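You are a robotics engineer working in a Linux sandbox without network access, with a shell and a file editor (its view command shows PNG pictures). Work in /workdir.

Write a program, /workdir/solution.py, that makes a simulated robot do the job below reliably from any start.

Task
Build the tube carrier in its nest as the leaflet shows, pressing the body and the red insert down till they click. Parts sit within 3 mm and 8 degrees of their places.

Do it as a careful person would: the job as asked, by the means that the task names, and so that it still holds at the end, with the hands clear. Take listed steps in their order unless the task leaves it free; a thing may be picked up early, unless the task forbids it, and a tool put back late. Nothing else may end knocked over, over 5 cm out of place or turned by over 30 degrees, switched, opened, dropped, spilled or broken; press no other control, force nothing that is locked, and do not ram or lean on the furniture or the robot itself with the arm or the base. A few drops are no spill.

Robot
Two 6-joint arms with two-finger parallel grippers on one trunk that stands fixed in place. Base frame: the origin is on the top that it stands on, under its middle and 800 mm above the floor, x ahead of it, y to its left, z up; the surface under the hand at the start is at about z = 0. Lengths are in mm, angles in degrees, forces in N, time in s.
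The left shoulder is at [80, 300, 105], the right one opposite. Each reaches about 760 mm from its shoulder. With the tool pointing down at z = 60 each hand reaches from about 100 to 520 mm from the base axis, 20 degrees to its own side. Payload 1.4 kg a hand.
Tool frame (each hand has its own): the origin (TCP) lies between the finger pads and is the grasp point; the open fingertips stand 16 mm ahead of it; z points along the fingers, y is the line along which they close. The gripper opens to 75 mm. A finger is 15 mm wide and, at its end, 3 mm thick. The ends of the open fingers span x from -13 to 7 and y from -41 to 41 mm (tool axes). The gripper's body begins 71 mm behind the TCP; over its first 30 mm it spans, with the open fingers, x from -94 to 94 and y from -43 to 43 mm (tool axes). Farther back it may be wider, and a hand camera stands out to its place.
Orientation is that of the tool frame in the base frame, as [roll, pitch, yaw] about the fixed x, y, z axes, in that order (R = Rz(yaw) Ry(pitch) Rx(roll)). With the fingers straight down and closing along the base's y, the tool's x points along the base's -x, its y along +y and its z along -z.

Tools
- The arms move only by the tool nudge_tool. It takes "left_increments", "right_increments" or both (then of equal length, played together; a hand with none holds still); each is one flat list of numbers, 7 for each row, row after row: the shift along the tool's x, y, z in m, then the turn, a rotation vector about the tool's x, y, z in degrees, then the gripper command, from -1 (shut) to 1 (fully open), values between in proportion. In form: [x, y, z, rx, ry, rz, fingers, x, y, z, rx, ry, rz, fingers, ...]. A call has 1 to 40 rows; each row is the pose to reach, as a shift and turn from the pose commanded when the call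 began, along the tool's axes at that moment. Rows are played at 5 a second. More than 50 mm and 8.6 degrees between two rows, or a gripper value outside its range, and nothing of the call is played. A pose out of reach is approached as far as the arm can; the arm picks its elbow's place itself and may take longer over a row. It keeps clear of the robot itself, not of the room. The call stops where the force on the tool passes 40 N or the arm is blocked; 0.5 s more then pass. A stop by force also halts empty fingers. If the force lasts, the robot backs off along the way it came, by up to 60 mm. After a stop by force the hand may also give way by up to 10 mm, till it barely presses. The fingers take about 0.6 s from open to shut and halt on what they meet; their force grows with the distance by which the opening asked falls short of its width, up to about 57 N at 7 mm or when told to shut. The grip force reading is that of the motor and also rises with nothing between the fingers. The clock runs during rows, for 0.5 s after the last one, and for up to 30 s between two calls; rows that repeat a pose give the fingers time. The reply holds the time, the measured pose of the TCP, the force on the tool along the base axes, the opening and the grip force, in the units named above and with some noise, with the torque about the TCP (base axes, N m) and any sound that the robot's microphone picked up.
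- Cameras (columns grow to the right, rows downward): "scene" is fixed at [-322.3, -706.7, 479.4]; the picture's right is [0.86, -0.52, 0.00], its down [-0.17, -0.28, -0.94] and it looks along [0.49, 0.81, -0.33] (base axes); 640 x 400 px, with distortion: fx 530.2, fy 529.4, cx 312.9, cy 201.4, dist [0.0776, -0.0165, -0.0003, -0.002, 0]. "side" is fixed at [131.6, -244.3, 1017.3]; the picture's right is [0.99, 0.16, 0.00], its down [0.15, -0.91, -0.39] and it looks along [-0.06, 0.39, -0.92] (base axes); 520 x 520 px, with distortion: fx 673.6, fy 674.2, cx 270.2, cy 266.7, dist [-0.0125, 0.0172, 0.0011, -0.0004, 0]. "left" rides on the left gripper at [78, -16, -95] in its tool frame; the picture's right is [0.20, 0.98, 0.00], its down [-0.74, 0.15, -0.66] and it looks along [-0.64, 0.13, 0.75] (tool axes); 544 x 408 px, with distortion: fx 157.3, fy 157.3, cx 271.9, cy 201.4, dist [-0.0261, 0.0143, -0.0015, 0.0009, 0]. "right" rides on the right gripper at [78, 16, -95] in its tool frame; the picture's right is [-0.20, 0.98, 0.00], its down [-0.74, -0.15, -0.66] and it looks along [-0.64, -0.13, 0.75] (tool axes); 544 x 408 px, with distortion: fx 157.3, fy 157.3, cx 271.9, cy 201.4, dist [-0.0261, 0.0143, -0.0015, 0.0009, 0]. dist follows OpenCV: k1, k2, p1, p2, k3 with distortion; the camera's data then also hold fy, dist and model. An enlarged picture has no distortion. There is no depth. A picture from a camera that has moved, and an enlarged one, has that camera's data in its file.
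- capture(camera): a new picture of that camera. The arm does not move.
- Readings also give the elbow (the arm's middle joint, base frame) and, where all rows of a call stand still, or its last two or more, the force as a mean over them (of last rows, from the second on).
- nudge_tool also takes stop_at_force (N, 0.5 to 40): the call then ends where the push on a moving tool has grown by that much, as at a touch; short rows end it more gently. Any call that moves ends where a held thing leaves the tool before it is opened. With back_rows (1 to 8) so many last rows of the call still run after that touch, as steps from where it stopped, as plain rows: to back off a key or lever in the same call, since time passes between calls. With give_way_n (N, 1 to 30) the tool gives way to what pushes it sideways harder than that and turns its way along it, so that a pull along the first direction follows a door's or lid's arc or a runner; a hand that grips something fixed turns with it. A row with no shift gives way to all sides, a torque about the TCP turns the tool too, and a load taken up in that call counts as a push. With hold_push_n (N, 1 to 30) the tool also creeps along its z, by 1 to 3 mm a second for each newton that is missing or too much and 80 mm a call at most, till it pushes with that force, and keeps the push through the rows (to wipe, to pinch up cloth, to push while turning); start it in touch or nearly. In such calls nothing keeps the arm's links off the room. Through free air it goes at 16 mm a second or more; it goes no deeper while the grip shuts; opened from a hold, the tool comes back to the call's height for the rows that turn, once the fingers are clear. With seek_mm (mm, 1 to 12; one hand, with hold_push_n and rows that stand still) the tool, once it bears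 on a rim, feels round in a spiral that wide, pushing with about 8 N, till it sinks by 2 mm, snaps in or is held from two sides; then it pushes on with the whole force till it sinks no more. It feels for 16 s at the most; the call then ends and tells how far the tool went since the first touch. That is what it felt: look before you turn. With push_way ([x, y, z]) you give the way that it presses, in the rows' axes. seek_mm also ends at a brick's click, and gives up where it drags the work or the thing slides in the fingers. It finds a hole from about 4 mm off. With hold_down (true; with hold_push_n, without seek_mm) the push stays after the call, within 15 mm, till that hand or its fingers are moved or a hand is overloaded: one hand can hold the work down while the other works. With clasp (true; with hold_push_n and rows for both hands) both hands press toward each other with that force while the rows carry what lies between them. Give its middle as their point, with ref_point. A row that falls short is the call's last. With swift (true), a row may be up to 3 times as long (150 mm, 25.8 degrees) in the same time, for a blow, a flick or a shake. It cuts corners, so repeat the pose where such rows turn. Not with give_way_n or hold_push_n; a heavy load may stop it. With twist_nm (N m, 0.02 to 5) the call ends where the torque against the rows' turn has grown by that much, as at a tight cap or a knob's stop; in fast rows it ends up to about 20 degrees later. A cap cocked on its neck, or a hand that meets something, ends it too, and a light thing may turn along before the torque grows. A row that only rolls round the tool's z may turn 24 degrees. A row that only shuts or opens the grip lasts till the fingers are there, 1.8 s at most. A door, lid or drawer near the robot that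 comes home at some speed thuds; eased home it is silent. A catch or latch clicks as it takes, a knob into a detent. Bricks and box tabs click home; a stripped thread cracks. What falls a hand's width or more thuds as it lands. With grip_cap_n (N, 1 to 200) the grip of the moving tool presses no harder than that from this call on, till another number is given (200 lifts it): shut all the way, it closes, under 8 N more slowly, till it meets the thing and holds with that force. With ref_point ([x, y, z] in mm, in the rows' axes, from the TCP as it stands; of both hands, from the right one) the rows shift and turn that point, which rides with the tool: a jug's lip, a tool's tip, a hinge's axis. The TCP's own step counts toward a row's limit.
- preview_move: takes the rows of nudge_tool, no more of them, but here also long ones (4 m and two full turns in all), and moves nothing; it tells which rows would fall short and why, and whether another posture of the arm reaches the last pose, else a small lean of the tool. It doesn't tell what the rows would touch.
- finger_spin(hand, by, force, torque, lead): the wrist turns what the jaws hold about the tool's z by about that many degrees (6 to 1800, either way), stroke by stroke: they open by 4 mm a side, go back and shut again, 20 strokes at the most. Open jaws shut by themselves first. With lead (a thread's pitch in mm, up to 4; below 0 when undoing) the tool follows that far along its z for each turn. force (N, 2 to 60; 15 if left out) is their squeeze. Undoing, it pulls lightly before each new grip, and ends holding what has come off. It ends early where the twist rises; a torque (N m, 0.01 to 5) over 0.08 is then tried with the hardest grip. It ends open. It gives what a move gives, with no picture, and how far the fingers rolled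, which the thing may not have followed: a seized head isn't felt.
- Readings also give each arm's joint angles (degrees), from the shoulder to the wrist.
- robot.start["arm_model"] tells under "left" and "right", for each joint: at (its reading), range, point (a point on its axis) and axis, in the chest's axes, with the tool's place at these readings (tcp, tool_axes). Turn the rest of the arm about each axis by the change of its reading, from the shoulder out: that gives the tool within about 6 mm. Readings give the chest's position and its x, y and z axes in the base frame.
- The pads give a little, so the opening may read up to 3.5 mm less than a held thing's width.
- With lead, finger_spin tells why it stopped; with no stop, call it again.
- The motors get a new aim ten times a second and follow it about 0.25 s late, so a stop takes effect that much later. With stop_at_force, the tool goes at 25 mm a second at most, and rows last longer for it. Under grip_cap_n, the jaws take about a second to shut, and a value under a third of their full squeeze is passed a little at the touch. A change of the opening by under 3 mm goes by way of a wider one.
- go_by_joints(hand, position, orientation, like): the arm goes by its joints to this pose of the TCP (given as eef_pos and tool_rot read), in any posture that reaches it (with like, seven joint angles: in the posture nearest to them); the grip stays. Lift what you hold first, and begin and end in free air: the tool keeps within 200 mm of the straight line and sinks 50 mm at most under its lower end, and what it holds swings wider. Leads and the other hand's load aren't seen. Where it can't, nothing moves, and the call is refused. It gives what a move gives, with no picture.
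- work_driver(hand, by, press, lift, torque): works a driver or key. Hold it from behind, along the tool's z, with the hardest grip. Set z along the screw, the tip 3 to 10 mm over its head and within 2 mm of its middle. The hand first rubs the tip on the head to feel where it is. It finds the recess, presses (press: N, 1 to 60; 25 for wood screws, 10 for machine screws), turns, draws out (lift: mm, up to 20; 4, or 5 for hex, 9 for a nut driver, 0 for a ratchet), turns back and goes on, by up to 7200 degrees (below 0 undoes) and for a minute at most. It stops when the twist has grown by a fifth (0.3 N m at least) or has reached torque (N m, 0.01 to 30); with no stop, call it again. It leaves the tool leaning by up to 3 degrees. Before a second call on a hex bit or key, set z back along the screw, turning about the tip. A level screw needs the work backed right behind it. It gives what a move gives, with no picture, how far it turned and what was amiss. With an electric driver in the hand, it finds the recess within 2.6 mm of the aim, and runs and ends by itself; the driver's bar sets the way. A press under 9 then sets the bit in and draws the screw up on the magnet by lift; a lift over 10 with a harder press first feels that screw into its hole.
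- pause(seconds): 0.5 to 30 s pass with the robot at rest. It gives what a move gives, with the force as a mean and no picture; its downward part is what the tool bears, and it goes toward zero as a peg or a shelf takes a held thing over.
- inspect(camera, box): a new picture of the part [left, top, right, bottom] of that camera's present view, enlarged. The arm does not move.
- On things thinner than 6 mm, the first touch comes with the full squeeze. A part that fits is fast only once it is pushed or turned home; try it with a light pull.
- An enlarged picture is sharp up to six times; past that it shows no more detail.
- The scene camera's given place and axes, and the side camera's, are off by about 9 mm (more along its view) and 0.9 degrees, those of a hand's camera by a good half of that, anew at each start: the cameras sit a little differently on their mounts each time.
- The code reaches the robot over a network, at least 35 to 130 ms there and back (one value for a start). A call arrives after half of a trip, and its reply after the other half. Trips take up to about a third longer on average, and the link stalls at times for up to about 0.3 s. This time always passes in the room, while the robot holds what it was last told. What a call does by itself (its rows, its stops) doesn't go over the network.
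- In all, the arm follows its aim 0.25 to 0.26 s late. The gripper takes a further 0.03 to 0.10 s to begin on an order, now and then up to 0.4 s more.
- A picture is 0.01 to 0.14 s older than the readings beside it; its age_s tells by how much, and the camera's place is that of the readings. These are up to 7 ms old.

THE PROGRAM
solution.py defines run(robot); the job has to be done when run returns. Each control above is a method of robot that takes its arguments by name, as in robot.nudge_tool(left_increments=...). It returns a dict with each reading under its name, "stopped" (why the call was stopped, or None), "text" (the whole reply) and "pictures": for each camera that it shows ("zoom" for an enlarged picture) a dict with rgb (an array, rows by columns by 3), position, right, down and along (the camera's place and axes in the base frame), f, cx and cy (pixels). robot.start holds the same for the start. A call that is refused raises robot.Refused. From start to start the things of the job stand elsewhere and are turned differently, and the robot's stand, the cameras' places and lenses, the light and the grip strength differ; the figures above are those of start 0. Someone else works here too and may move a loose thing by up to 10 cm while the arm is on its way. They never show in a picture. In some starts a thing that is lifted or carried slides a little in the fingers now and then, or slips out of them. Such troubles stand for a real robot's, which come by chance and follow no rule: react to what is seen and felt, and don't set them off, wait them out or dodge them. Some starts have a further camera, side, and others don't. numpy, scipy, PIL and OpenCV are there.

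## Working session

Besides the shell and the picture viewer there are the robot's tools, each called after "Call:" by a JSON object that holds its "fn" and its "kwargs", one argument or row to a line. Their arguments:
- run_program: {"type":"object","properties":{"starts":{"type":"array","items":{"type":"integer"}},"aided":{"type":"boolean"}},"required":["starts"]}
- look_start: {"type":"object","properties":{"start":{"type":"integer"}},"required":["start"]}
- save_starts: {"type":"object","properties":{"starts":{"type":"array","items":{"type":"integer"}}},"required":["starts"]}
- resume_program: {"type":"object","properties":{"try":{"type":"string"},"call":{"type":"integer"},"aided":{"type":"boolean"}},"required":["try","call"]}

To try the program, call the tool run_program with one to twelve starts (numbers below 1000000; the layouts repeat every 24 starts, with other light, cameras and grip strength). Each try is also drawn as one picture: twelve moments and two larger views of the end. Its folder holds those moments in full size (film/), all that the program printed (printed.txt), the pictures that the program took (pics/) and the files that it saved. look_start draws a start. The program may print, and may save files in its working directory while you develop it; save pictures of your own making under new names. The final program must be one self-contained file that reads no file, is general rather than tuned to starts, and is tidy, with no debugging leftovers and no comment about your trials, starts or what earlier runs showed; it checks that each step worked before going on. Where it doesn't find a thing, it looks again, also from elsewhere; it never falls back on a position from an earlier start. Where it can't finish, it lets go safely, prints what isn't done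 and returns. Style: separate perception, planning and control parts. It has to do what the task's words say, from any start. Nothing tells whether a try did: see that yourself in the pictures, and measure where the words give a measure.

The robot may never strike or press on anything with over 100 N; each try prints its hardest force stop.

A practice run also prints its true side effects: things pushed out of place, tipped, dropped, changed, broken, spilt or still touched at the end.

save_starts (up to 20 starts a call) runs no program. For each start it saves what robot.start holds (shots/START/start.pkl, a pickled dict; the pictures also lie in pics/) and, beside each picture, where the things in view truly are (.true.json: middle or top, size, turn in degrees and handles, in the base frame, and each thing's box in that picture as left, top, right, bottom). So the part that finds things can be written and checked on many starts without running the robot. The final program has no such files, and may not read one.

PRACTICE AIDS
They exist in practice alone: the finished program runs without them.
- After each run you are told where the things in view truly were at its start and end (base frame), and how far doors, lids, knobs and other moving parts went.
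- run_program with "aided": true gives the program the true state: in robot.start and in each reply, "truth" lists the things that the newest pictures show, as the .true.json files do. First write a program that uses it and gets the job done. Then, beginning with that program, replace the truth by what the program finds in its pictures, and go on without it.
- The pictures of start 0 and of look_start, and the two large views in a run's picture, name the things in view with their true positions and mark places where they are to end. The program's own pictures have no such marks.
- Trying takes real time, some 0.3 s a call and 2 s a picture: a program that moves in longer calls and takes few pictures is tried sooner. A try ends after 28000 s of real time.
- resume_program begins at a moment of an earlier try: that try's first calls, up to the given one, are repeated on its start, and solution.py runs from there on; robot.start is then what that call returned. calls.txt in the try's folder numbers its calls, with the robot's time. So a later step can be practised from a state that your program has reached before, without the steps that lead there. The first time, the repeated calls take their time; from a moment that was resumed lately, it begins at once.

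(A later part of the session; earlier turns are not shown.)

```bash
cd /workdir; cat src/a_base.py src/b_shapes.py src/c_fit.py
```

```text
"""Builds the tube carrier in its nest: foot, brass ring, blue capsule, body, red insert.

The arm's readings are only good to some millimetres and degrees, so every fine move is steered by the hand
camera: the outlines of the fingers and of the turned parts are fitted to enlarged pictures, and the hand is
moved by the difference that it sees. Lengths are in mm, angles in degrees, forces in N.
"""
from dataclasses import dataclass, replace
from functools import partial

import cv2
import numpy as np
from numpy.lib.stride_tricks import sliding_window_view
from scipy.ndimage import gaussian_filter1d, maximum_filter
from scipy.spatial import KDTree
from scipy.spatial.transform import Rotation


# ======================================================================================================
# Geometry
# ======================================================================================================

X, Y, Z = np.eye(3)


def unit(v):
    return v / np.maximum(np.linalg.norm(v, axis=-1, keepdims=True), 1e-12)


def turn(axis, angle):
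    return Rotation.from_rotvec(np.asarray(axis, float) * angle, degrees=True).as_matrix()


def rotation_vector(matrix):
    return Rotation.from_matrix(matrix).as_rotvec(degrees=True)


def angle_between(a, b):
    return float(np.degrees(np.arccos(np.clip(unit(a) @ unit(b), -1, 1))))


def lean(start, end):
    """The shortest rotation that takes one direction to another."""
    return turn(unit(np.cross(start, end + 1e-9 * X)), angle_between(start, end))


def wrap(angle):
    return (angle + 180) % 360 - 180


def level_distance(a, b):
    return float(np.hypot(a[0] - b[0], a[1] - b[1]))


def polar(radius, azimuth, z=0.0):
    return np.array([radius * np.cos(np.radians(azimuth)), radius * np.sin(np.radians(azimuth)), z])


class Pose:
    """A place p and axes R (as columns)."""

    def __init__(self, p=(0, 0, 0), R=None):
        self.p = np.array(p, float)
        self.R = np.eye(3) if R is None else Rotation.from_matrix(R).as_matrix()

    @property
    def axis(self):
        return self.R[:, 2]

    def __matmul__(self, other):
        return Pose(self.outer(other.p), self.R @ other.R)

    def inverse(self):
        return Pose(-self.p @ self.R, self.R.T)

    def outer(self, points):
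        return np.asarray(points, float) @ self.R.T + self.p

    def inner(self, points):
        return (np.asarray(points, float) - self.p) @ self.R

    def shifted(self, shift):
        return Pose(self.p + shift, self.R)

    def toward(self, other, share):
        twist = rotation_vector(other.R @ self.R.T)
        return Pose(self.p + share * (other.p - self.p), turn(twist, share) @ self.R)

    def gap(self, other):
        """Distance and angle to another pose."""
        return np.linalg.norm(other.p - self.p), np.linalg.norm(rotation_vector(other.R @ self.R.T))


def upward(pose):
    """The way up from a part: along its axis if it stands on either end, else plumb."""
    return pose.axis * np.sign(pose.axis[2]) if abs(pose.axis[2]) > 0.9 else Z


def off_line(offset, direction):
    return float(np.linalg.norm(np.cross(offset, unit(direction))))


class Failure(Exception):
    """A step that cannot be completed."""


# ======================================================================================================
# Shapes of the parts and of the fingers
# ======================================================================================================

class Turned:
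    """A solid of revolution. Its section is a list of (radius, height over its underside), anticlockwise. Its tint
    weighs the logarithms of red, green and blue so that it stands out from grey in light and shade alike."""

    def __init__(self, name, section, tint=None, reversible=False):
        self.name, self.section, self.tint, self.reversible = name, np.array(section, float), tint, reversible
        self.radius, self.height = self.section.max(axis=0)

    def end_radius(self, top):
        r, z = self.section.T
        return r[np.abs(z - top * self.height) < 5].max()

    def restings(self):
        """The directions that its axis may have after a fall: on either end, aslant, or on its side."""
        slope = (self.end_radius(True) - self.end_radius(False)) / self.height
        standing = [Z] + [polar(0.35, azimuth, 1) for azimuth in range(0, 360, 45)]
        lying = [polar(1, azimuth, slope) for azimuth in range(0, 180 if self.reversible else 360, 15)]
        return unit(np.array(standing + lying + ([] if self.reversible else [-axis for axis in standing])))

    def contains(self, points):
        squares, z = points[..., 0] ** 2 + points[..., 1] ** 2, points[..., 2]
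        close = (squares < self.radius ** 2) & (z > 0) & (z < self.height)
        r, z, inside = np.sqrt(squares[close]), z[close], False
        for (r0, z0), (r1, z1) in zip(self.section, np.roll(self.section, -1, axis=0)):
            if z0 != z1:
                inside ^= ((z0 > z) != (z1 > z)) & (r < r0 + (z - z0) * (r1 - r0) / (z1 - z0) - 1e-3)
        close[close] = inside
        return close

    def edges(self, eye):
        """Points and tangents of its rims, and of its flanks' silhouettes as seen from the eye."""
        points, tangents = [], []
        eye_radius, eye_azimuth = np.hypot(eye[0], eye[1]), np.degrees(np.arctan2(eye[1], eye[0]))
        for (r, z), (r_next, z_next) in zip(self.section, np.roll(self.section, -1, axis=0)):
            if r == 0:
                continue
            angles = np.linspace(0, 2 * np.pi, int(30 + 4 * r), endpoint=False)
            radial = np.column_stack([np.cos(angles), np.sin(angles), 0 * angles])
            points.append(r * radial + z * Z)
            tangents.append(np.cross(Z, radial))
            if r_next == r < eye_radius and z_next > z + 3:
                heights = np.arange(z + 0.5, z_next - 0.4, 0.8)[:, None]
                for side in (-1, 1):
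                    points.append(polar(r, eye_azimuth + side * np.degrees(np.arccos(r / eye_radius))) + heights * Z)
                    tangents.append(np.tile(Z, (len(heights), 1)))
        return np.concatenate(points), np.concatenate(tangents)


class Fingers:
    """Both fingers in the tool frame, at a given opening."""
    TIP = 16.0
    CORNERS = np.array([(-4.5, 0, TIP), (7, 0, TIP)])
    STROKES = (((7, 3.3, 13), (7, 7.04, -8), 20), ((7, 11.03, -20), (7, 16.04, -32), 10),
               ((6.7, 1.3, 15.7), (6.7, 2.0, 15.7), 4), ((5, 0.16, 15.5), (-3, 0.16, 15.5), 8),
               ((-5.47, 0.16, 14), (-17.9, 0.16, 0), 16))

    def __init__(self, opening):
        self.half, self.tint = opening / 2, None

    @staticmethod
    def section(back):
        """A finger's least x and its thickness, so far behind its tip."""
        return np.maximum(-4.5 - np.maximum(0.9 * back, 1.5 * back - 28), -94), 3.3 + np.maximum(0.18 * back, 0.42 * back - 6)

    def contains(self, points):
        x, depth, back = points[..., 0], np.abs(points[..., 1]) - self.half, self.TIP - points[..., 2]
        least_x, thickness = self.section(back)
        return (back > -0.4) & (depth > -0.2) & (depth < thickness) & (x < 7.5) & (x > least_x)

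    def surface(self, side):
        """Points over both faces of one finger."""
        points = []
        for back in (0, 6, 13, 21, 30, 40, 51, 63, 75, 87):
            least_x, thickness = self.section(back)
            for x in np.linspace(least_x, 7, 3 + back // 15):
                points += [(x, side * (self.half + depth), self.TIP - back) for depth in (0, min(thickness, 28))]
        return np.array(points)

    def edges(self, eye):
        points, tangents = [], []
        for side in (-1, 1):
            for start, end, count in self.STROKES:
                stroke = (np.linspace(start, end, count) + self.half * Y) * (1, side, 1)
                points.append(stroke)
                tangents.append(np.tile(unit(stroke[-1] - stroke[0]), (count, 1)))
        return np.concatenate(points), np.concatenate(tangents)


SHAPES = {shape.name: shape for shape in (
    Turned('trunk', [(0, 0), (50, 0), (50, 45), (0, 45)]),
    Turned('nest', [(20.15, 0), (26.55, 0), (26.55, 5.6), (20.15, 6)]),
    Turned('foot', [(0, 1.7), (18.5, 1.7), (18.5, 5), (16.5, 5), (16.5, 9.5), (18.5, 9.5), (18.5, 12.2),
                    (16.5, 12.2), (16.5, 14.7), (18.5, 14.7), (18.5, 17), (13.45, 17), (12.45, 9), (0, 9)]),
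    Turned('ring', [(6.55, 0), (11, 0), (11.85, 0.8), (11.85, 11.1), (11, 12), (7.5, 12)], tint=(0.6, 0.2, -0.8)),
    Turned('capsule', [(0, 0), (5.05, 0), (5.9, 0.9), (5.9, 11.1), (5.05, 12), (0, 12)], tint=(-0.7, 0, 0.7), reversible=True),
    Turned('body', [(13, 0), (16.2, 0), (16.2, 27.5), (14.65, 29), (10.8, 29), (9.8, 8.5), (0, 8.5), (0, 4.5), (12.4, 4.5)]),
    Turned('insert', [(6.9, 0), (8.2, 0), (9.2, 1), (9.2, 20), (13.2, 20), (13.2, 27.4), (12.6, 28), (10.25, 28), (6.9, 23)],
           tint=(0.8, -0.5, -0.3)))}
NEST_PLATE = 6.0
ORDER = ('foot', 'ring', 'capsule', 'body', 'insert')


@dataclass(frozen=True)
class Fit:
    """How a part goes in. Heights count from the nest's plate."""
    host: str           # what it goes into or onto
    seat: float         # the height of its underside at the end
    mouth: float        # the height at which its underside has to be in line
    rim: float          # the height at which the fingertips would meet the host
    play: float         # how far it can sit off the host's axis
    grip_depth: float   # how far down its side the fingers reach
    catch: float = 0    # how far over its seat it rests on its catch
    clicks: int = 0     # how many catches hold in the carrier once its own has clicked


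FITS = {'foot': Fit('nest', 0, 6, 6, 1.7, 8.5),
        'ring': Fit('foot', 9, 17, 17, 1.4, 6),
        'capsule': Fit('ring', 9, 21, 21, 0.8, 6),
        'body': Fit('foot', 17, 21, 17, 0.3, 14, catch=4, clicks=1),
        'insert': Fit('body', 26, 46, 46, 0.3, 5.5, catch=1.5, clicks=2)}


# ======================================================================================================
# Perception: fitting outlines to pictures
# ======================================================================================================

class View:
    """A picture without distortion, and the pose of its camera (axes: right, down, along)."""

    def __init__(self, picture, pose):
        self.pose = pose
        self.focal = picture['f']
        self.centre = np.array([picture['cx'], picture['cy']])
        rgb = picture['rgb']
        self.size = np.array(rgb.shape[1::-1])
        self.clear = np.ones(rgb.shape[:2], np.uint8)
        if picture.get('dist') is not None:
            ideal = camera_matrix({**picture, 'fy': self.focal})
            maps = cv2.initUndistortRectifyMap(camera_matrix(picture), np.array(picture['dist'], float), None, ideal,
                                               rgb.shape[1::-1], cv2.CV_32FC1)
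            rgb = cv2.remap(rgb, *maps, cv2.INTER_CUBIC, borderMode=cv2.BORDER_REPLICATE)
            self.clear = self.shows(np.dstack(maps)).astype(np.uint8)
        self.rgb, self.fields = rgb.astype(np.float32), {}

    def coarse_edges(self, tint):
        """The edge field at half the picture's size. The edges of a tint, if one is given, count most."""
        if tint not in self.fields:
            small = np.log(cv2.pyrDown(self.rgb) + 20)
            field = edge_field(small, 0.8, 0.024)
            if tint:
                field = 0.3 * field + 0.7 * edge_field(small @ np.float32(tint), 0.6, 0.06)
            self.fields[tint] = field * self.clear[::2, ::2]
        return self.fields[tint]

    def project(self, points):
        local = self.pose.inner(points)
        return local[..., :2] / np.maximum(local[..., 2:], 1) * self.focal + self.centre

    def slopes(self, points):
        """How each point's pixel moves with the point (n x 2 x 3)."""
        local = self.pose.inner(points)
        rows = self.pose.R.T
        return self.focal * (rows[:2] - (local[:, :2] / local[:, 2:])[:, :, None] * rows[2]) / local[:, 2, None, None]

    def normals(self, points, tangents):
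        return unit(np.einsum('nij,nj->ni', self.slopes(points), tangents))[:, ::-1] * (1, -1)

    def cover(self, points):
        """Notes that the hull of these points hides what lies behind it."""
        cv2.fillConvexPoly(self.clear, cv2.convexHull(self.project(points).astype(np.int32)), 0)

    def discount(self, points):
        """Notes that the edges at these points are spoken for."""
        for column, row in self.project(points).round():
            cv2.circle(self.clear, (int(column), int(row)), 3, 0, -1)
        self.fields = {}

    def shows(self, pixels):
        inside = np.all((pixels > 3) & (pixels < self.size - 4), axis=-1)
        column, row = np.moveaxis(np.clip(pixels, 0, self.size - 1).astype(int), -1, 0)
        return inside & (self.clear[row, column] > 0)

    def colours(self, pixels):
        pixels = pixels.astype(np.float32)
        return cv2.remap(self.rgb, pixels[..., 0], pixels[..., 1], cv2.INTER_LINEAR, borderMode=cv2.BORDER_REPLICATE)


def camera_matrix(picture):
    return np.array([[picture['f'], 0, picture['cx']], [0, picture.get('fy', picture['f']), picture['cy']], [0, 0, 1]])


@dataclass
class Solid:
    """A shape at a pose. The slack is how far it may be from there, along its own axes (mm) and in lean (degrees).
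    After a fit it tells how much of its outline was visible, and as its support the share of that on an edge."""
    shape: object
    pose: Pose
    slack: tuple = (10, 10, 10)
    lean_slack: float = 5.0
    support: float = 0.0
    visible: float = 0.0

    @classmethod
    def about(cls, shape, middle, axis=Z, **options):
        return cls(shape, Pose(middle - shape.height / 2 * axis, lean(Z, axis)), **options)

    @property
    def evidence(self):
        return (self.support - 0.45) * self.visible

    @property
    def middle(self):
        return self.pose.outer(self.shape.height / 2 * Z)

    @property
    def extent(self):
        """How far it extends from its middle: sideways, and up or down."""
        tilt = np.radians(angle_between(self.pose.axis, upward(self.pose)))
        along, radius = self.shape.height / 2, self.shape.radius
        return np.hypot(radius, along * np.sin(tilt)), along * abs(np.cos(tilt)) + radius * np.sin(tilt)

    @property
    def footing(self):
        """The point under its middle on which it rests."""
        return self.middle - self.extent[1] * upward(self.pose)

    def outline(self, view, others=()):
        """Points and tangents of the edges that neither itself nor the other solids hide."""
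        points, tangents = self.shape.edges(self.pose.inner(view.pose.p))
        points, tangents = self.pose.outer(points), tangents @ self.pose.R.T
        if isinstance(self.shape, Turned):
            steps = np.r_[np.geomspace(0.4, 8, 14), np.arange(9.5, 110, 1.5)].astype(np.float32)
            for solid in (self, *others):
                starts = solid.pose.inner(points).T.astype(np.float32)
                ways = (unit(view.pose.p - points) @ solid.pose.R).T.astype(np.float32)
                rays = starts[..., None] + ways[..., None] * steps[:40 if solid is self else None]
                seen = ~solid.shape.contains(np.moveaxis(rays, 0, -1)).any(axis=1)
                points, tangents = points[seen], tangents[seen]
        return points, tangents


def moved(solids, motion):
    return [replace(solid, pose=motion @ solid.pose) for solid in solids]


def support(solids):
    return np.average([solid.support for solid in solids], weights=[solid.visible + 1e-6 for solid in solids])


def edge_field(logarithms, blur, faint):
    """Edge directions as doubled-angle vectors, of length near 1 at clear edges and near 0 elsewhere."""
    smooth = cv2.GaussianBlur(logarithms, (0, 0), blur)
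    gx, gy = (np.atleast_3d(cv2.Sobel(smooth, cv2.CV_32F, *order) / 8) for order in ((1, 0), (0, 1)))
    xx, yy, xy = (gx * gx).sum(axis=2), (gy * gy).sum(axis=2), (gx * gy).sum(axis=2)
    return np.array([xx - yy, 2 * xy]) / (xx + yy + faint ** 2)


def distinctness(pixels, width):
    """Weights that are low where several edges of an outline crowd together within a width in pixels."""
    pairs = KDTree(pixels).query_pairs(3 * width, output_type='ndarray')
    nearness = np.exp(-0.5 * ((pixels[pairs[:, 0]] - pixels[pairs[:, 1]]) ** 2).sum(axis=1) / width ** 2)
    crowd = 1 + np.bincount(pairs.ravel(), np.repeat(nearness, 2), len(pixels))
    return np.minimum(1, (2 / crowd) ** 2)


def match_outline(windows, pixels, normals, weights):
    """How well an outline agrees with the edge field, for all shifts within the field's windows."""
    u, v = np.round(pixels).astype(int).T
    inside = (u >= 0) & (u < windows.shape[2]) & (v >= 0) & (v < windows.shape[1])
    nx, ny = normals.T
    shares = (np.array([nx * nx - ny * ny, 2 * nx * ny]) * weights / weights.sum())[:, inside]
    return np.tensordot(shares.astype(np.float32), windows[:, v[inside], u[inside]])


def search(view, solids, across, along, others=()):
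    """Moves the solids together to where their outline fits best, within so many mm across and along the view."""
    outlines = [solid.outline(view, [s for s in (*solids, *others) if s is not solid]) for solid in solids]
    points, tangents = (np.concatenate(part) for part in zip(*outlines))
    if len(points) < 20:
        return solids
    middle = points.mean(axis=0)
    ray, depth = unit(middle - view.pose.p), view.pose.inner(middle)[2]
    weights = distinctness(view.project(points), view.focal / depth)
    keep = slice(None, None, 1 + len(points) // 300)
    points, tangents, weights = points[keep], tangents[keep], weights[keep]
    span = int(np.ceil(across * view.focal / depth / 2))
    field = np.pad(view.coarse_edges(solids[0].shape.tint), ((0,), (2 * span,), (2 * span,)))
    windows = sliding_window_view(field, (2 * span + 1,) * 2, axis=(1, 2))
    best, best_shift = -np.inf, None
    for offset in np.linspace(-along, along, 1 + 2 * int(np.ceil(along / depth / 0.025))):
        tried = points + offset * ray
        score = match_outline(windows, view.project(tried) / 2 + span, view.normals(tried, tangents), weights)
        row, column = np.unravel_index(score.argmax(), score.shape)
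        if score.max() > best:
            step = 2 * view.pose.inner(middle + offset * ray)[2] / view.focal
            best, best_shift = score.max(), offset * ray + view.pose.R @ (column - span, row - span, 0) * step
    return moved(solids, Pose(best_shift))


def find_edges(view, pixels, normals, reach):
    """For each pixel: the offset along its normal to the likeliest edge near it, and how clear that edge is (0..1)."""
    steps = np.arange(-reach - 3, reach + 3.01, 0.5)
    across = pixels[:, None] + steps[:, None] * normals[:, None]
    along = normals[:, None, ::-1] * (1, -1)
    profile = sum(view.colours(across + side * along) for side in (-1.5, 0, 1.5)) / 3
    slope = 2 * np.linalg.norm(gaussian_filter1d(profile, 1.4, axis=1, order=1), axis=2)
    before, here, after = slope[:, :-2], slope[:, 1:-1], slope[:, 2:]
    peak = (here > before) & (here >= after)
    offset = steps[1:-1] + np.where(peak, 0.25 * (after - before) / np.maximum(2 * here - after - before, 1e-6), 0)
    clarity = here ** 2 / (here ** 2 + 25)
    merit = np.where(peak, clarity * np.exp(-2 * (offset / reach) ** 2), 0)
    pick = np.arange(len(pixels)), merit.argmax(axis=1)
    return offset[pick], np.where((merit[pick] > 0.05) & view.shows(pixels), clarity[pick], 0)


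def skew(v):
    return np.cross(np.eye(3), v)


def refine(view, solids, others=(), anchor=None):
    """Fits the solids' poses to the edges in the picture. Each is tied by its slack to the one before it, and the
    first to the anchor or to where it is."""
    fitted = [replace(solid, support=0.0, visible=0.0) for solid in solids]
    ties = [anchor or solids[0].pose] + [a.pose.inverse() @ b.pose for a, b in zip(solids, solids[1:])]
    outlines = []
    for round_, reach in enumerate((6, 5, 4, 3, 3, 2, 2, 2)):
        if round_ % 4 == 0:
            outlines = []
            for solid in fitted:
                points, tangents = solid.outline(view, [s for s in (*fitted, *others) if s is not solid])
                weights = distinctness(view.project(points), view.focal / view.pose.inner(solid.pose.p)[2])
                outlines.append((solid.pose.inner(points), tangents @ solid.pose.R, weights))
        rows, misses = [], []
        for i, (solid, (points, tangents, weights)) in enumerate(zip(fitted, outlines)):
            own = slice(6 * i, 6 * i + 6)
            if len(points):
                points = solid.pose.outer(points)
                normals = view.normals(points, tangents @ solid.pose.R.T)
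                offsets, clarity = find_edges(view, view.project(points), normals, reach)
                pull = np.einsum('ni,nij->nj', normals, view.slopes(points))
                weight = np.sqrt(clarity * weights) / (1 + (offsets / (0.3 * reach)) ** 2)
                row = np.zeros((len(points), 6 * len(solids)))
                row[:, own] = np.hstack([pull, np.radians(np.cross(points - solid.pose.p, pull))])
                rows.append(row * weight[:, None])
                misses.append(offsets * weight)
                solid.support = float(np.average(clarity * (np.abs(offsets) < 1), weights=weights))
                solid.visible = weights.sum()
            home = fitted[i - 1].pose @ ties[i] if i else ties[0]
            row = np.zeros((6, 6 * len(solids)))
            row[:, own] = np.eye(6)
            if i:
                row[:, 6 * i - 6:6 * i] = -np.eye(6)
                row[:3, 6 * i - 3:6 * i] = np.radians(skew(home.p - fitted[i - 1].pose.p))
            scale = np.kron(np.eye(2), home.R.T) / np.r_[solid.slack, [solid.lean_slack] * 3][:, None]
            rows.append(scale @ row)
            misses.append(scale @ np.r_[home.p - solid.pose.p, rotation_vector(home.R @ solid.pose.R.T)])
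        step = np.linalg.lstsq(np.vstack(rows), np.concatenate(misses), rcond=None)[0].reshape(-1, 6)
        for solid, move in zip(fitted, step):
            solid.pose = Pose(solid.pose.p + move[:3], turn(move[3:], 1) @ solid.pose.R)
    return fitted


def best_fit(view, solids, across, along, others=()):
    """Finds solids that belong together. A doubtful fit is tried anew from several depths and leans, and with each
    ill-fitting solid of a group slid sideways on the one under it."""
    best = refine(view, search(view, solids, across, along, others), others)
    if 0.3 < support(best) < 0.85:
        found = moved(solids, best[0].pose @ solids[0].pose.inverse())
        top = found[-1].pose.outer(found[-1].shape.height * Z)
        starts = [moved(found, Pose(depth * unit(top - view.pose.p))) for depth in (-3, -1.5, 1.5, 3)]
        for azimuth in (0, 90, 180, 270):
            leaning = Pose(top, turn(polar(1, azimuth), min(3, solids[0].lean_slack))) @ Pose(-top)
            starts.append(search(view, moved(found, leaning), 2, 8, others))
        best = max([best] + [refine(view, start, others) for start in starts], key=support)
    for i in range(1, len(best)):
        if best[i].support < 0.6:
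            under, over, pose = best[:i], best[i:], best[i].pose
            shift, ray = search(view, over, 2, 0, [*under, *others])[0].pose.p - pose.p, pose.p - view.pose.p
            slid = moved(over, Pose(shift - ray * (shift @ pose.axis) / (ray @ pose.axis)))
            best = max(best, refine(view, under + slid, others), key=support)
    return best


def best_resting(view, shape, middle, doubt, others):
    """Tries a part in all the ways in which it may rest near a point, and keeps the one that explains most edges."""
    def attempt(middle, axis, across, along):
        guess = Solid.about(shape, middle, axis, slack=(8, 8, 8), lean_slack=8)
        return refine(view, search(view, search(view, [guess], across, along, others), 3, along, others), others)[0]

    def likeliest(solids):
        return sorted(solids, key=lambda solid: -solid.evidence)

    fits = likeliest(attempt(middle, axis, doubt, 14) for axis in shape.restings())[:3]
    for fit in fits[:2]:
        axes = [fit.pose.R @ polar(np.sin(np.radians(7)), azimuth, 1) for azimuth in range(0, 360, 90)] + [fit.pose.axis]
        fits += [attempt(fit.middle, unit(sign * axis), 4, 8) for axis in axes for sign in (1, -1)[:2 - shape.reversible]]
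    return likeliest(best_fit(view, [fit], 3, 8, others)[0] for fit in likeliest(fits)[:2])[0]
```

```bash
cd /workdir; cat src/d_detect.py src/e_eye.py
```

```text
# ======================================================================================================
# Perception: finding things on the table
# ======================================================================================================

TABLE_CORNER, TABLE_SIZE = np.array([-130, -270]), (620, 940)
TOP_RIMS = {'nest': (20.15, 26.55), 'foot': (13.4, 18.5), 'ring': (7.2, 11.7), 'capsule': (5.7,), 'body': (11, 16),
            'insert': (7, 10.5, 13.3)}


def plan_view(view, height, slant):
    """The picture's logarithm laid on a level plane at 1 mm a pixel, where that is seen with no more than a given
    slant, and the place of its first pixel."""
    x, y = np.meshgrid(*(np.arange(n, dtype=np.float32) + start for n, start in zip(TABLE_SIZE, TABLE_CORNER)))
    pixels = view.project(np.dstack([x, y, np.full_like(x, height)]))
    seen = view.shows(pixels) & (np.hypot(x - view.pose.p[0], y - view.pose.p[1]) < slant * (view.pose.p[2] - height))
    left, top, columns, rows = cv2.boundingRect(seen.astype(np.uint8))
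    part = np.s_[top:top + rows + 1, left:left + columns + 1]
    return np.log(view.colours(pixels[part]) + 20), seen[part], TABLE_CORNER + (left, top)


def annulus(radius, width):
    """A soft ring of unit weight, and the doubled angle of its normal."""
    size = int(radius + 3 * width) + 1
    y, x = np.mgrid[-size:size + 1, -size:size + 1]
    ring = np.exp(-0.5 * ((np.hypot(x, y) - radius) / width) ** 2)
    return (ring / ring.sum()).astype(np.float32), (2 * np.arctan2(y, x)).astype(np.float32)


def roundness(field, radius, width):
    """For each pixel: how well the edges on a ring about it run along that ring."""
    ring, angle = annulus(radius, width)
    return cv2.filter2D(field[0], -1, ring * np.cos(angle)) + cv2.filter2D(field[1], -1, ring * np.sin(angle))


def tint_contrast(plan, shape):
    """For each pixel: how much more of a part's tint there is within its radius than around it."""
    tint = plan @ np.float32(shape.tint)
    inside, around = (cv2.filter2D(tint, -1, annulus(radius, 1.5)[0]) for radius in (0.7 * shape.radius, shape.radius + 7))
    return inside - around


def peaks(score, least, spacing, corner, height):
    """The scores and points of a plan's local maxima, the highest first."""
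    rows, columns = np.nonzero((score > least) & (score == maximum_filter(score, spacing)))
    found = [(float(score[row, column]), np.r_[corner + (column, row), height]) for row, column in zip(rows, columns)]
    return sorted(found, key=lambda peak: -peak[0])


@dataclass
class Hint:
    """A place in a wide picture that looks like the top of an upright thing."""
    name: str
    score: float
    base: np.ndarray

    @property
    def top(self):
        return self.base + SHAPES[self.name].height * Z


def hints_of(view, name):
    """Where the rims and the colour of a thing's top face show in a wide picture."""
    shape, base = SHAPES[name], NEST_PLATE * (name == 'nest')
    plan, seen, corner = plan_view(view, base + shape.height, slant=1.6)
    field = edge_field(plan, 0.8, 0.02)
    score = np.max([np.mean([roundness(field, scale * radius, 0.8) for radius in TOP_RIMS[name]], axis=0)
                    for scale in (0.9, 0.95, 1, 1.05, 1.1)], axis=0)
    if shape.tint:
        score = 0.6 * score + np.clip(tint_contrast(plan, shape), -0.3, 0.4)
    return [Hint(name, *peak) for peak in peaks(score * seen, 0.5, 21, corner, base)]


def blobs_of(view, shape):
    """Points at which a wide picture shows something of a part's size and colour, however it may lie."""
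    height, radius = 0.8 * shape.radius, np.hypot(shape.radius, 0.35 * shape.height)
    plan, seen, corner = plan_view(view, height, slant=1.4)
    score = roundness(edge_field(plan, 0.8, 0.02) * seen, radius, 0.15 * radius) * radius / 6
    if shape.tint:
        score = 0.4 * np.tanh(score) + np.tanh(1.5 * tint_contrast(plan, shape))
    return [point for _, point in peaks(score * seen, 0.7, 27, corner, height)]


def sightings(view):
    """The round things in a wide picture: for each, the hints at what it may be, the best one first."""
    groups = []
    for hint in sorted((hint for name in TOP_RIMS for hint in hints_of(view, name)), key=lambda hint: -hint.score):
        for group in groups:
            if off_line(hint.top - group[0].top, hint.top - view.pose.p) < 0.8 * SHAPES[group[0].name].radius:
                group.append(hint)
                break
        else:
            groups.append([hint])
    return groups


@dataclass
class Leaflet:
    """The leaning leaflet, as an obstacle: the frame's y runs along its lower edge and x points behind it."""
    frame: Pose
    span: tuple
    WIDTH, HEIGHT, SLOPE = 420, 270, 0.505

    def distance(self, points):
        x, y, z = np.moveaxis(self.frame.inner(points), -1, 0)
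        outside = np.stack([(self.SLOPE * z - x) / np.hypot(1, self.SLOPE), self.span[0] - y, y - self.span[1], z - self.HEIGHT])
        return np.linalg.norm(np.maximum(outside, 0), axis=0) + np.minimum(outside.max(axis=0), 0)

    def agrees_with(self, other, point):
        apart = self.frame.inner(point)[0] - other.frame.inner(point)[0]
        return abs(apart) < 45 and self.frame.gap(other.frame)[1] < 10


def find_leaflet(view, level=0.0):
    """The leaflet by its lower edge: the nearest long straight line across the table. What is hidden counts to it."""
    plan, seen, corner = plan_view(view, level, slant=2.4)
    field = np.dstack([*edge_field(plan, 1.2, 0.015), seen]).astype(np.float32)
    offsets, steps = np.arange(190, 480), np.arange(-520, 420, 4)
    window, lines = Leaflet.WIDTH // 4, []
    for yaw in np.arange(-32, 32, 0.5):
        frame = Pose((0, 300, 0), turn(Z, yaw))
        warp = np.column_stack([4 * frame.R[:2, 1], frame.R[:2, 0], frame.outer((offsets[0], steps[0], 0))[:2] - corner])
        cos2, sin2, seen = cv2.split(cv2.warpAffine(field, warp, (len(steps), len(offsets)), flags=cv2.INTER_LINEAR | cv2.WARP_INVERSE_MAP))
        sums = np.cumsum(seen * (np.maximum(cos2 * np.cos(np.radians(2 * yaw)) + sin2 * np.sin(np.radians(2 * yaw)), 0) - 0.3), axis=1)
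        sums = sums[:, window:] - sums[:, :-window]
        lines += [(sums[i].max(), yaw, offsets[i], sums[i]) for i in np.nonzero(sums.max(axis=1) > 10)[0]]
    if not lines:
        return None
    best, yaw, _, _ = max(lines, key=lambda line: line[0])
    score, _, offset, row = min((line for line in lines if line[1] == yaw and line[0] > 0.6 * best), key=lambda line: line[2])
    starts = steps[:-window][row > score - 2]
    return Leaflet(Pose((0, 300, level), turn(Z, yaw)) @ Pose(offset * X), (starts.min(), starts.max() + Leaflet.WIDTH))


# ======================================================================================================
# Perception: a hand's camera, and what it has seen of the table
# ======================================================================================================

class Eye:
    """Takes pictures with one hand's camera and places them by that hand's read pose."""
    PALM = [(x, y, z) for x in (-94, 7) for y in (-45, 45) for z in (-62, -101)]

    def __init__(self, robot, arm):
        self.robot, self.arm = robot, arm
        self.lens = robot.start['pictures'][arm.side]
        given = Pose(self.lens['position'], np.transpose([self.lens[key] for key in ('right', 'down', 'along')]))
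        self.nominal = self.mount = arm.pose.inverse() @ given
        self.trust = 0.0

    @property
    def pose(self):
        return self.arm.pose @ self.mount

    def fingers(self):
        return Solid(Fingers(self.arm.opening), self.arm.pose, (10, 10, 10), 0.3)

    def view(self, reply, picture):
        self.arm.listen(reply)
        return View(reply['pictures'][picture], self.pose)

    def wide(self):
        view = self.view(self.robot.capture(camera=self.arm.side), self.arm.side)
        fingers = Fingers(self.arm.opening)
        for block in (fingers.surface(-1), fingers.surface(1), self.PALM):
            view.cover(self.arm.pose.outer(block))
        return view

    def zoom(self, solids, margin):
        """An enlarged picture of the solids, with so many mm around them."""
        points = np.concatenate([s.pose.outer(s.shape.edges(s.pose.inner(self.pose.p))[0]) for s in solids])
        local = self.pose.inner(points)
        pixels = cv2.projectPoints(local, np.zeros(3), np.zeros(3), camera_matrix(self.lens), np.array(self.lens['dist'], float))[0][:, 0]
        size = np.array(self.lens['rgb'].shape[1::-1])
        low, high = np.clip(pixels.min(axis=0), 0, size), np.clip(pixels.max(axis=0), 0, size)
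        share = np.clip(((high - low + 2 * margin * self.lens['f'] / local[:, 2].mean()) / size).max(), 1 / 6, 0.9)
        corner = np.clip((low + high - share * size) / 2, 0, (1 - share) * size)
        box = [int(round(value)) for value in (*corner, *(corner + share * size))]
        return self.view(self.robot.inspect(camera=self.arm.side, box=box), 'zoom')

    def calibrate(self):
        """Finds where the camera truly sits, from the fingers' outline. It keeps the clearest of its tries."""
        if self.trust > 0.88:
            return
        view = self.zoom([self.fingers()], 16)
        view.pose = self.arm.pose @ self.nominal
        fingers = refine(view, search(view, [self.fingers()], 18, 18))[0]
        if fingers.support > max(self.trust, 0.6):
            self.trust, self.mount = fingers.support, fingers.pose.inverse() @ view.pose

    def identify(self, hints):
        """The thing that an enlarged picture shows at a sighting, or None."""
        guesses = [Solid(SHAPES[hint.name], Pose(hint.base), (8, 8, 8), 4) for hint in hints]
        view = self.zoom(guesses, 12)
        likeliest = max((refine(view, search(view, [guess], 7, 22)) for guess in guesses), key=support)
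        solid = best_fit(view, likeliest, 3, 8)[0]
        standing = abs(solid.pose.p[2]) < 25 and angle_between(solid.pose.axis, Z) < 12
        return solid if solid.support > 0.6 and standing else None

    def recognise(self, shape, middle, doubt, known):
        """The likeliest way in which a part rests near a point. The edges of known things, given as groups of solids,
        don't count for it."""
        view = self.zoom([Solid.about(shape, middle), *(solid for group in known for solid in group)], doubt + 8)
        others = [self.fingers()]
        for group in known:
            group = refine(view, search(view, group, 25, 20, others), others)
            if support(group) > 0.55:
                others += group
                view.discount(np.concatenate([solid.outline(view, group)[0] for solid in group]))
        return best_resting(view, shape, middle, doubt, others)

    def look(self, solids, doubt, beside=()):
        """Fits solids that are within so many mm of where they are thought to be, and the part in the fingers."""
        view = self.zoom(solids + self.arm.load(), doubt + 4)
        if self.arm.held:
            self.arm.held = self.fit_held(view, solids)
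        return solids and best_fit(view, solids, doubt, max(doubt, 6), [self.fingers(), *self.arm.load(), *beside])

    def fit_held(self, view, others):
        """The part in the fingers (tool frame). It is taken to have slid straight out unless more is plain to see."""
        known, others = self.arm.load()[0], [self.fingers(), *others]
        slid = replace(known, slack=(0.15, 0.15, 3), lean_slack=0.7)
        best = refine(view, search(view, [slid], 4, 0, others), others, anchor=known.pose)[0]
        if best.support < known.support - 0.05:
            free = best_fit(view, [replace(known, slack=(2, 2, 3), lean_slack=3)], 8, 4, others)[0]
            best = free if free.support > best.support + 0.1 else best
        return replace(best, pose=self.arm.pose.inverse() @ best.pose)


class Bench:
    """What is known of the table: the nest with what is built in it, the loose parts and the obstacles."""
    NEAR = 125

    def __init__(self):
        self.seen = {}
        self.built = {}
        self.leaflet = None
        self.trunk = Solid(SHAPES['trunk'], Pose(), (10, 10, 4), 1)
        self.clutter = []
        self.upset = False      # whether loose parts may have fallen over

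    def seat(self, name):
        """Where a part's underside is or belongs: on its host's axis, at its height over the nest's plate."""
        offset = self.built.get(name, self.built.get(FITS[name].host, (0, 0)))
        return self.seen['nest'].pose @ Pose((*offset, FITS[name].seat))

    def stack(self):
        """The nest and those parts in it that can be seen."""
        hidden = ('ring', 'capsule') if 'body' in self.built else ()
        return [replace(self.seen['nest'], slack=(5, 5, 5), lean_slack=2)] + [
            Solid(SHAPES[name], self.seat(name), (FITS[name].play, FITS[name].play, 0.05), 0.05)
            for name in self.built if name not in hidden]

    def measure_stack(self, eye, doubt):
        """Fits the stack to a new picture. Gives the fitted solids by name, or None if it isn't there."""
        stack = eye.look(self.stack(), doubt)
        if support(stack) < 0.55 or abs(stack[0].pose.p[2] - NEST_PLATE) > 20:
            return None
        self.seen['nest'] = stack[0]
        for part in stack[1:]:
            fit = FITS[part.shape.name]
            host = np.array(self.built.get(fit.host, (0, 0)))
            offset = stack[0].pose.inner(part.pose.p)[:2] - host
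            self.built[part.shape.name] = host + unit(offset) * min(np.linalg.norm(offset), fit.play)
        return {solid.shape.name: solid for solid in stack}

    def check_seat(self, eye, name):
        """Whether a part that has just gone into the nest is seen to sit in its place. If so, it counts as built."""
        fit = FITS[name]
        self.built[name] = self.seen['nest'].pose.inner(self.seat(name).p)[:2]
        stack = self.measure_stack(eye, 8)
        if not (stack and stack[name].support > 0.53 and
                np.linalg.norm(stack[fit.host].pose.inner(stack[name].pose.p)[:2]) < fit.play + 1.2):
            del self.built[name]
        return name in self.built

    def neighbours(self, point, within, apart):
        """The known things near a point, but for one, as groups of solids."""
        groups = [self.stack() if name == 'nest' else [solid] for name, solid in self.seen.items() if name != apart]
        return [group for group in groups if level_distance(group[0].middle, point) < within]

    def measure_part(self, eye, name, doubt):
        """Fits a loose part to a new picture. Gives its pose; if it isn't there, forgets it and gives None."""
        part = self.seen.pop(name)
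        beside = sum(self.neighbours(part.middle, 35, name), [])
        part = eye.look([replace(part, slack=(5, 5, 5), lean_slack=0.15 * part.shape.radius)], doubt, beside)[0]
        if part.support < 0.5:
            return None
        self.seen[name] = part
        return part.pose

    def settle(self, eye, name, level):
        """Slides a loose part along the line of sight till it rests on a level that has been felt."""
        part = self.seen[name]
        ray = part.middle - eye.pose.p
        self.seen[name] = replace(part, pose=part.pose.shifted(ray * np.clip(level - part.footing[2], -8, 8) / ray[2]))
        return self.seen[name].pose

    def recognise(self, eye, name, point, doubt):
        """Looks for a loose part near a point, however it may lie. Tells whether it is there."""
        self.seen.pop(name, None)
        part = eye.recognise(SHAPES[name], point, doubt, self.neighbours(point, 60, name))
        if part.support > 0.6 and part.evidence > part.shape.radius ** 2 / 24 and -25 < part.footing[2] < FITS[name].mouth + 35:
            self.seen[name] = part
        return name in self.seen

    def is_on_catch(self, part):
        """Whether a part with a catch is so far in that it only needs pressing."""
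        x, y, z = self.seat(part.shape.name).inner(part.pose.p)
        return FITS[part.shape.name].clicks > 0 and np.hypot(x, y) < 4 and abs(z) < 7 and part.pose.axis[2] > 0.98

    def is_open(self, point):
        """Whether a point lies on the open table."""
        return level_distance(point, self.trunk.pose.p) > 40 and (self.leaflet is None or self.leaflet.distance(point) > -12)

    def is_vacant(self, point):
        """Whether a loose part could stand there."""
        return self.is_open(point) and not (self.built and level_distance(point, self.seen['nest'].pose.p) < 35)

    def note(self, solid):
        if solid.shape.name not in self.built and not (self.built and solid.shape.name == 'nest'):
            self.seen[solid.shape.name] = solid

    def look_for(self, eye, wanted, view):
        """Looks closely at all that may be one of the wanted things in a wide picture."""
        for hints in sightings(view):
            likely = [hint for hint in hints if hint.name in wanted and hint.name not in self.seen and hint.score > hints[0].score - 0.15]
            known = any(level_distance(solid.pose.p, hints[0].base) < 15 for solid in self.seen.values())
            if likely and not known and self.is_vacant(likely[0].base) and (solid := eye.identify(hints)):
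                self.note(solid)

    def look_for_fallen(self, eye, name, view):
        """Looks closely at all that may be a fallen part in a wide picture, and at the nest if that is near."""
        shape = SHAPES[name]
        points = [point for point in blobs_of(view, shape)
                  if self.is_open(point) and (shape.tint or not self.neighbours(point, 12, name))][:4]
        mouth = self.seat(name).outer((FITS[name].mouth - FITS[name].seat + shape.height / 4) * Z)
        if level_distance(mouth, view.pose.p) < self.NEAR and view.shows(view.project(mouth)):
            points.insert(0, mouth)
        return any(self.recognise(eye, name, point, 15) for point in points)

    def refresh(self, eye, name):
        """Measures a loose part and all that stands near it anew, since the readings err differently from pose to pose."""
        view, place = eye.wide(), self.seen[name].footing

        def near(point):
            return level_distance(point, place) < self.NEAR and view.shows(view.project(point))

        if self.built and near(self.seen['nest'].pose.p):
            self.measure_stack(eye, 25)
        if self.upset:
            self.recognise(eye, name, self.seen[name].middle, 25)
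        else:
            self.measure_part(eye, name, 25)
        if name not in self.seen:
            return
        place = self.seen[name].footing
        if near(self.trunk.pose.p + 40 * unit(place - self.trunk.pose.p)):
            trunk = Solid(SHAPES['trunk'], Pose(place[2] * Z, lean(Z, upward(self.seen[name].pose))), (10, 10, 3), 0.5)
            trunk = refine(view, search(view, [trunk], 30, 10, [eye.fingers()]), [eye.fingers()])[0]
            self.trunk = trunk if trunk.support > 0.5 else self.trunk
        self.clutter = []
        for hints in reversed(sightings(view)):
            point = hints[0].base
            if near(point) and hints[0].score > 0.6 and self.is_vacant(point) and level_distance(point, place) > 20:
                solid = eye.identify(hints)
                if solid and solid.shape.name != name:
                    self.note(solid)
                elif hints[0].score > 0.8:
                    self.clutter.append(Solid(SHAPES[hints[0].name], Pose(point)))
        if self.leaflet and self.leaflet.distance(place) < self.NEAR:
            leaflet = find_leaflet(view, place[2])
            if leaflet and leaflet.agrees_with(self.leaflet, place):
                self.leaflet = Leaflet(leaflet.frame, self.leaflet.span)
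```

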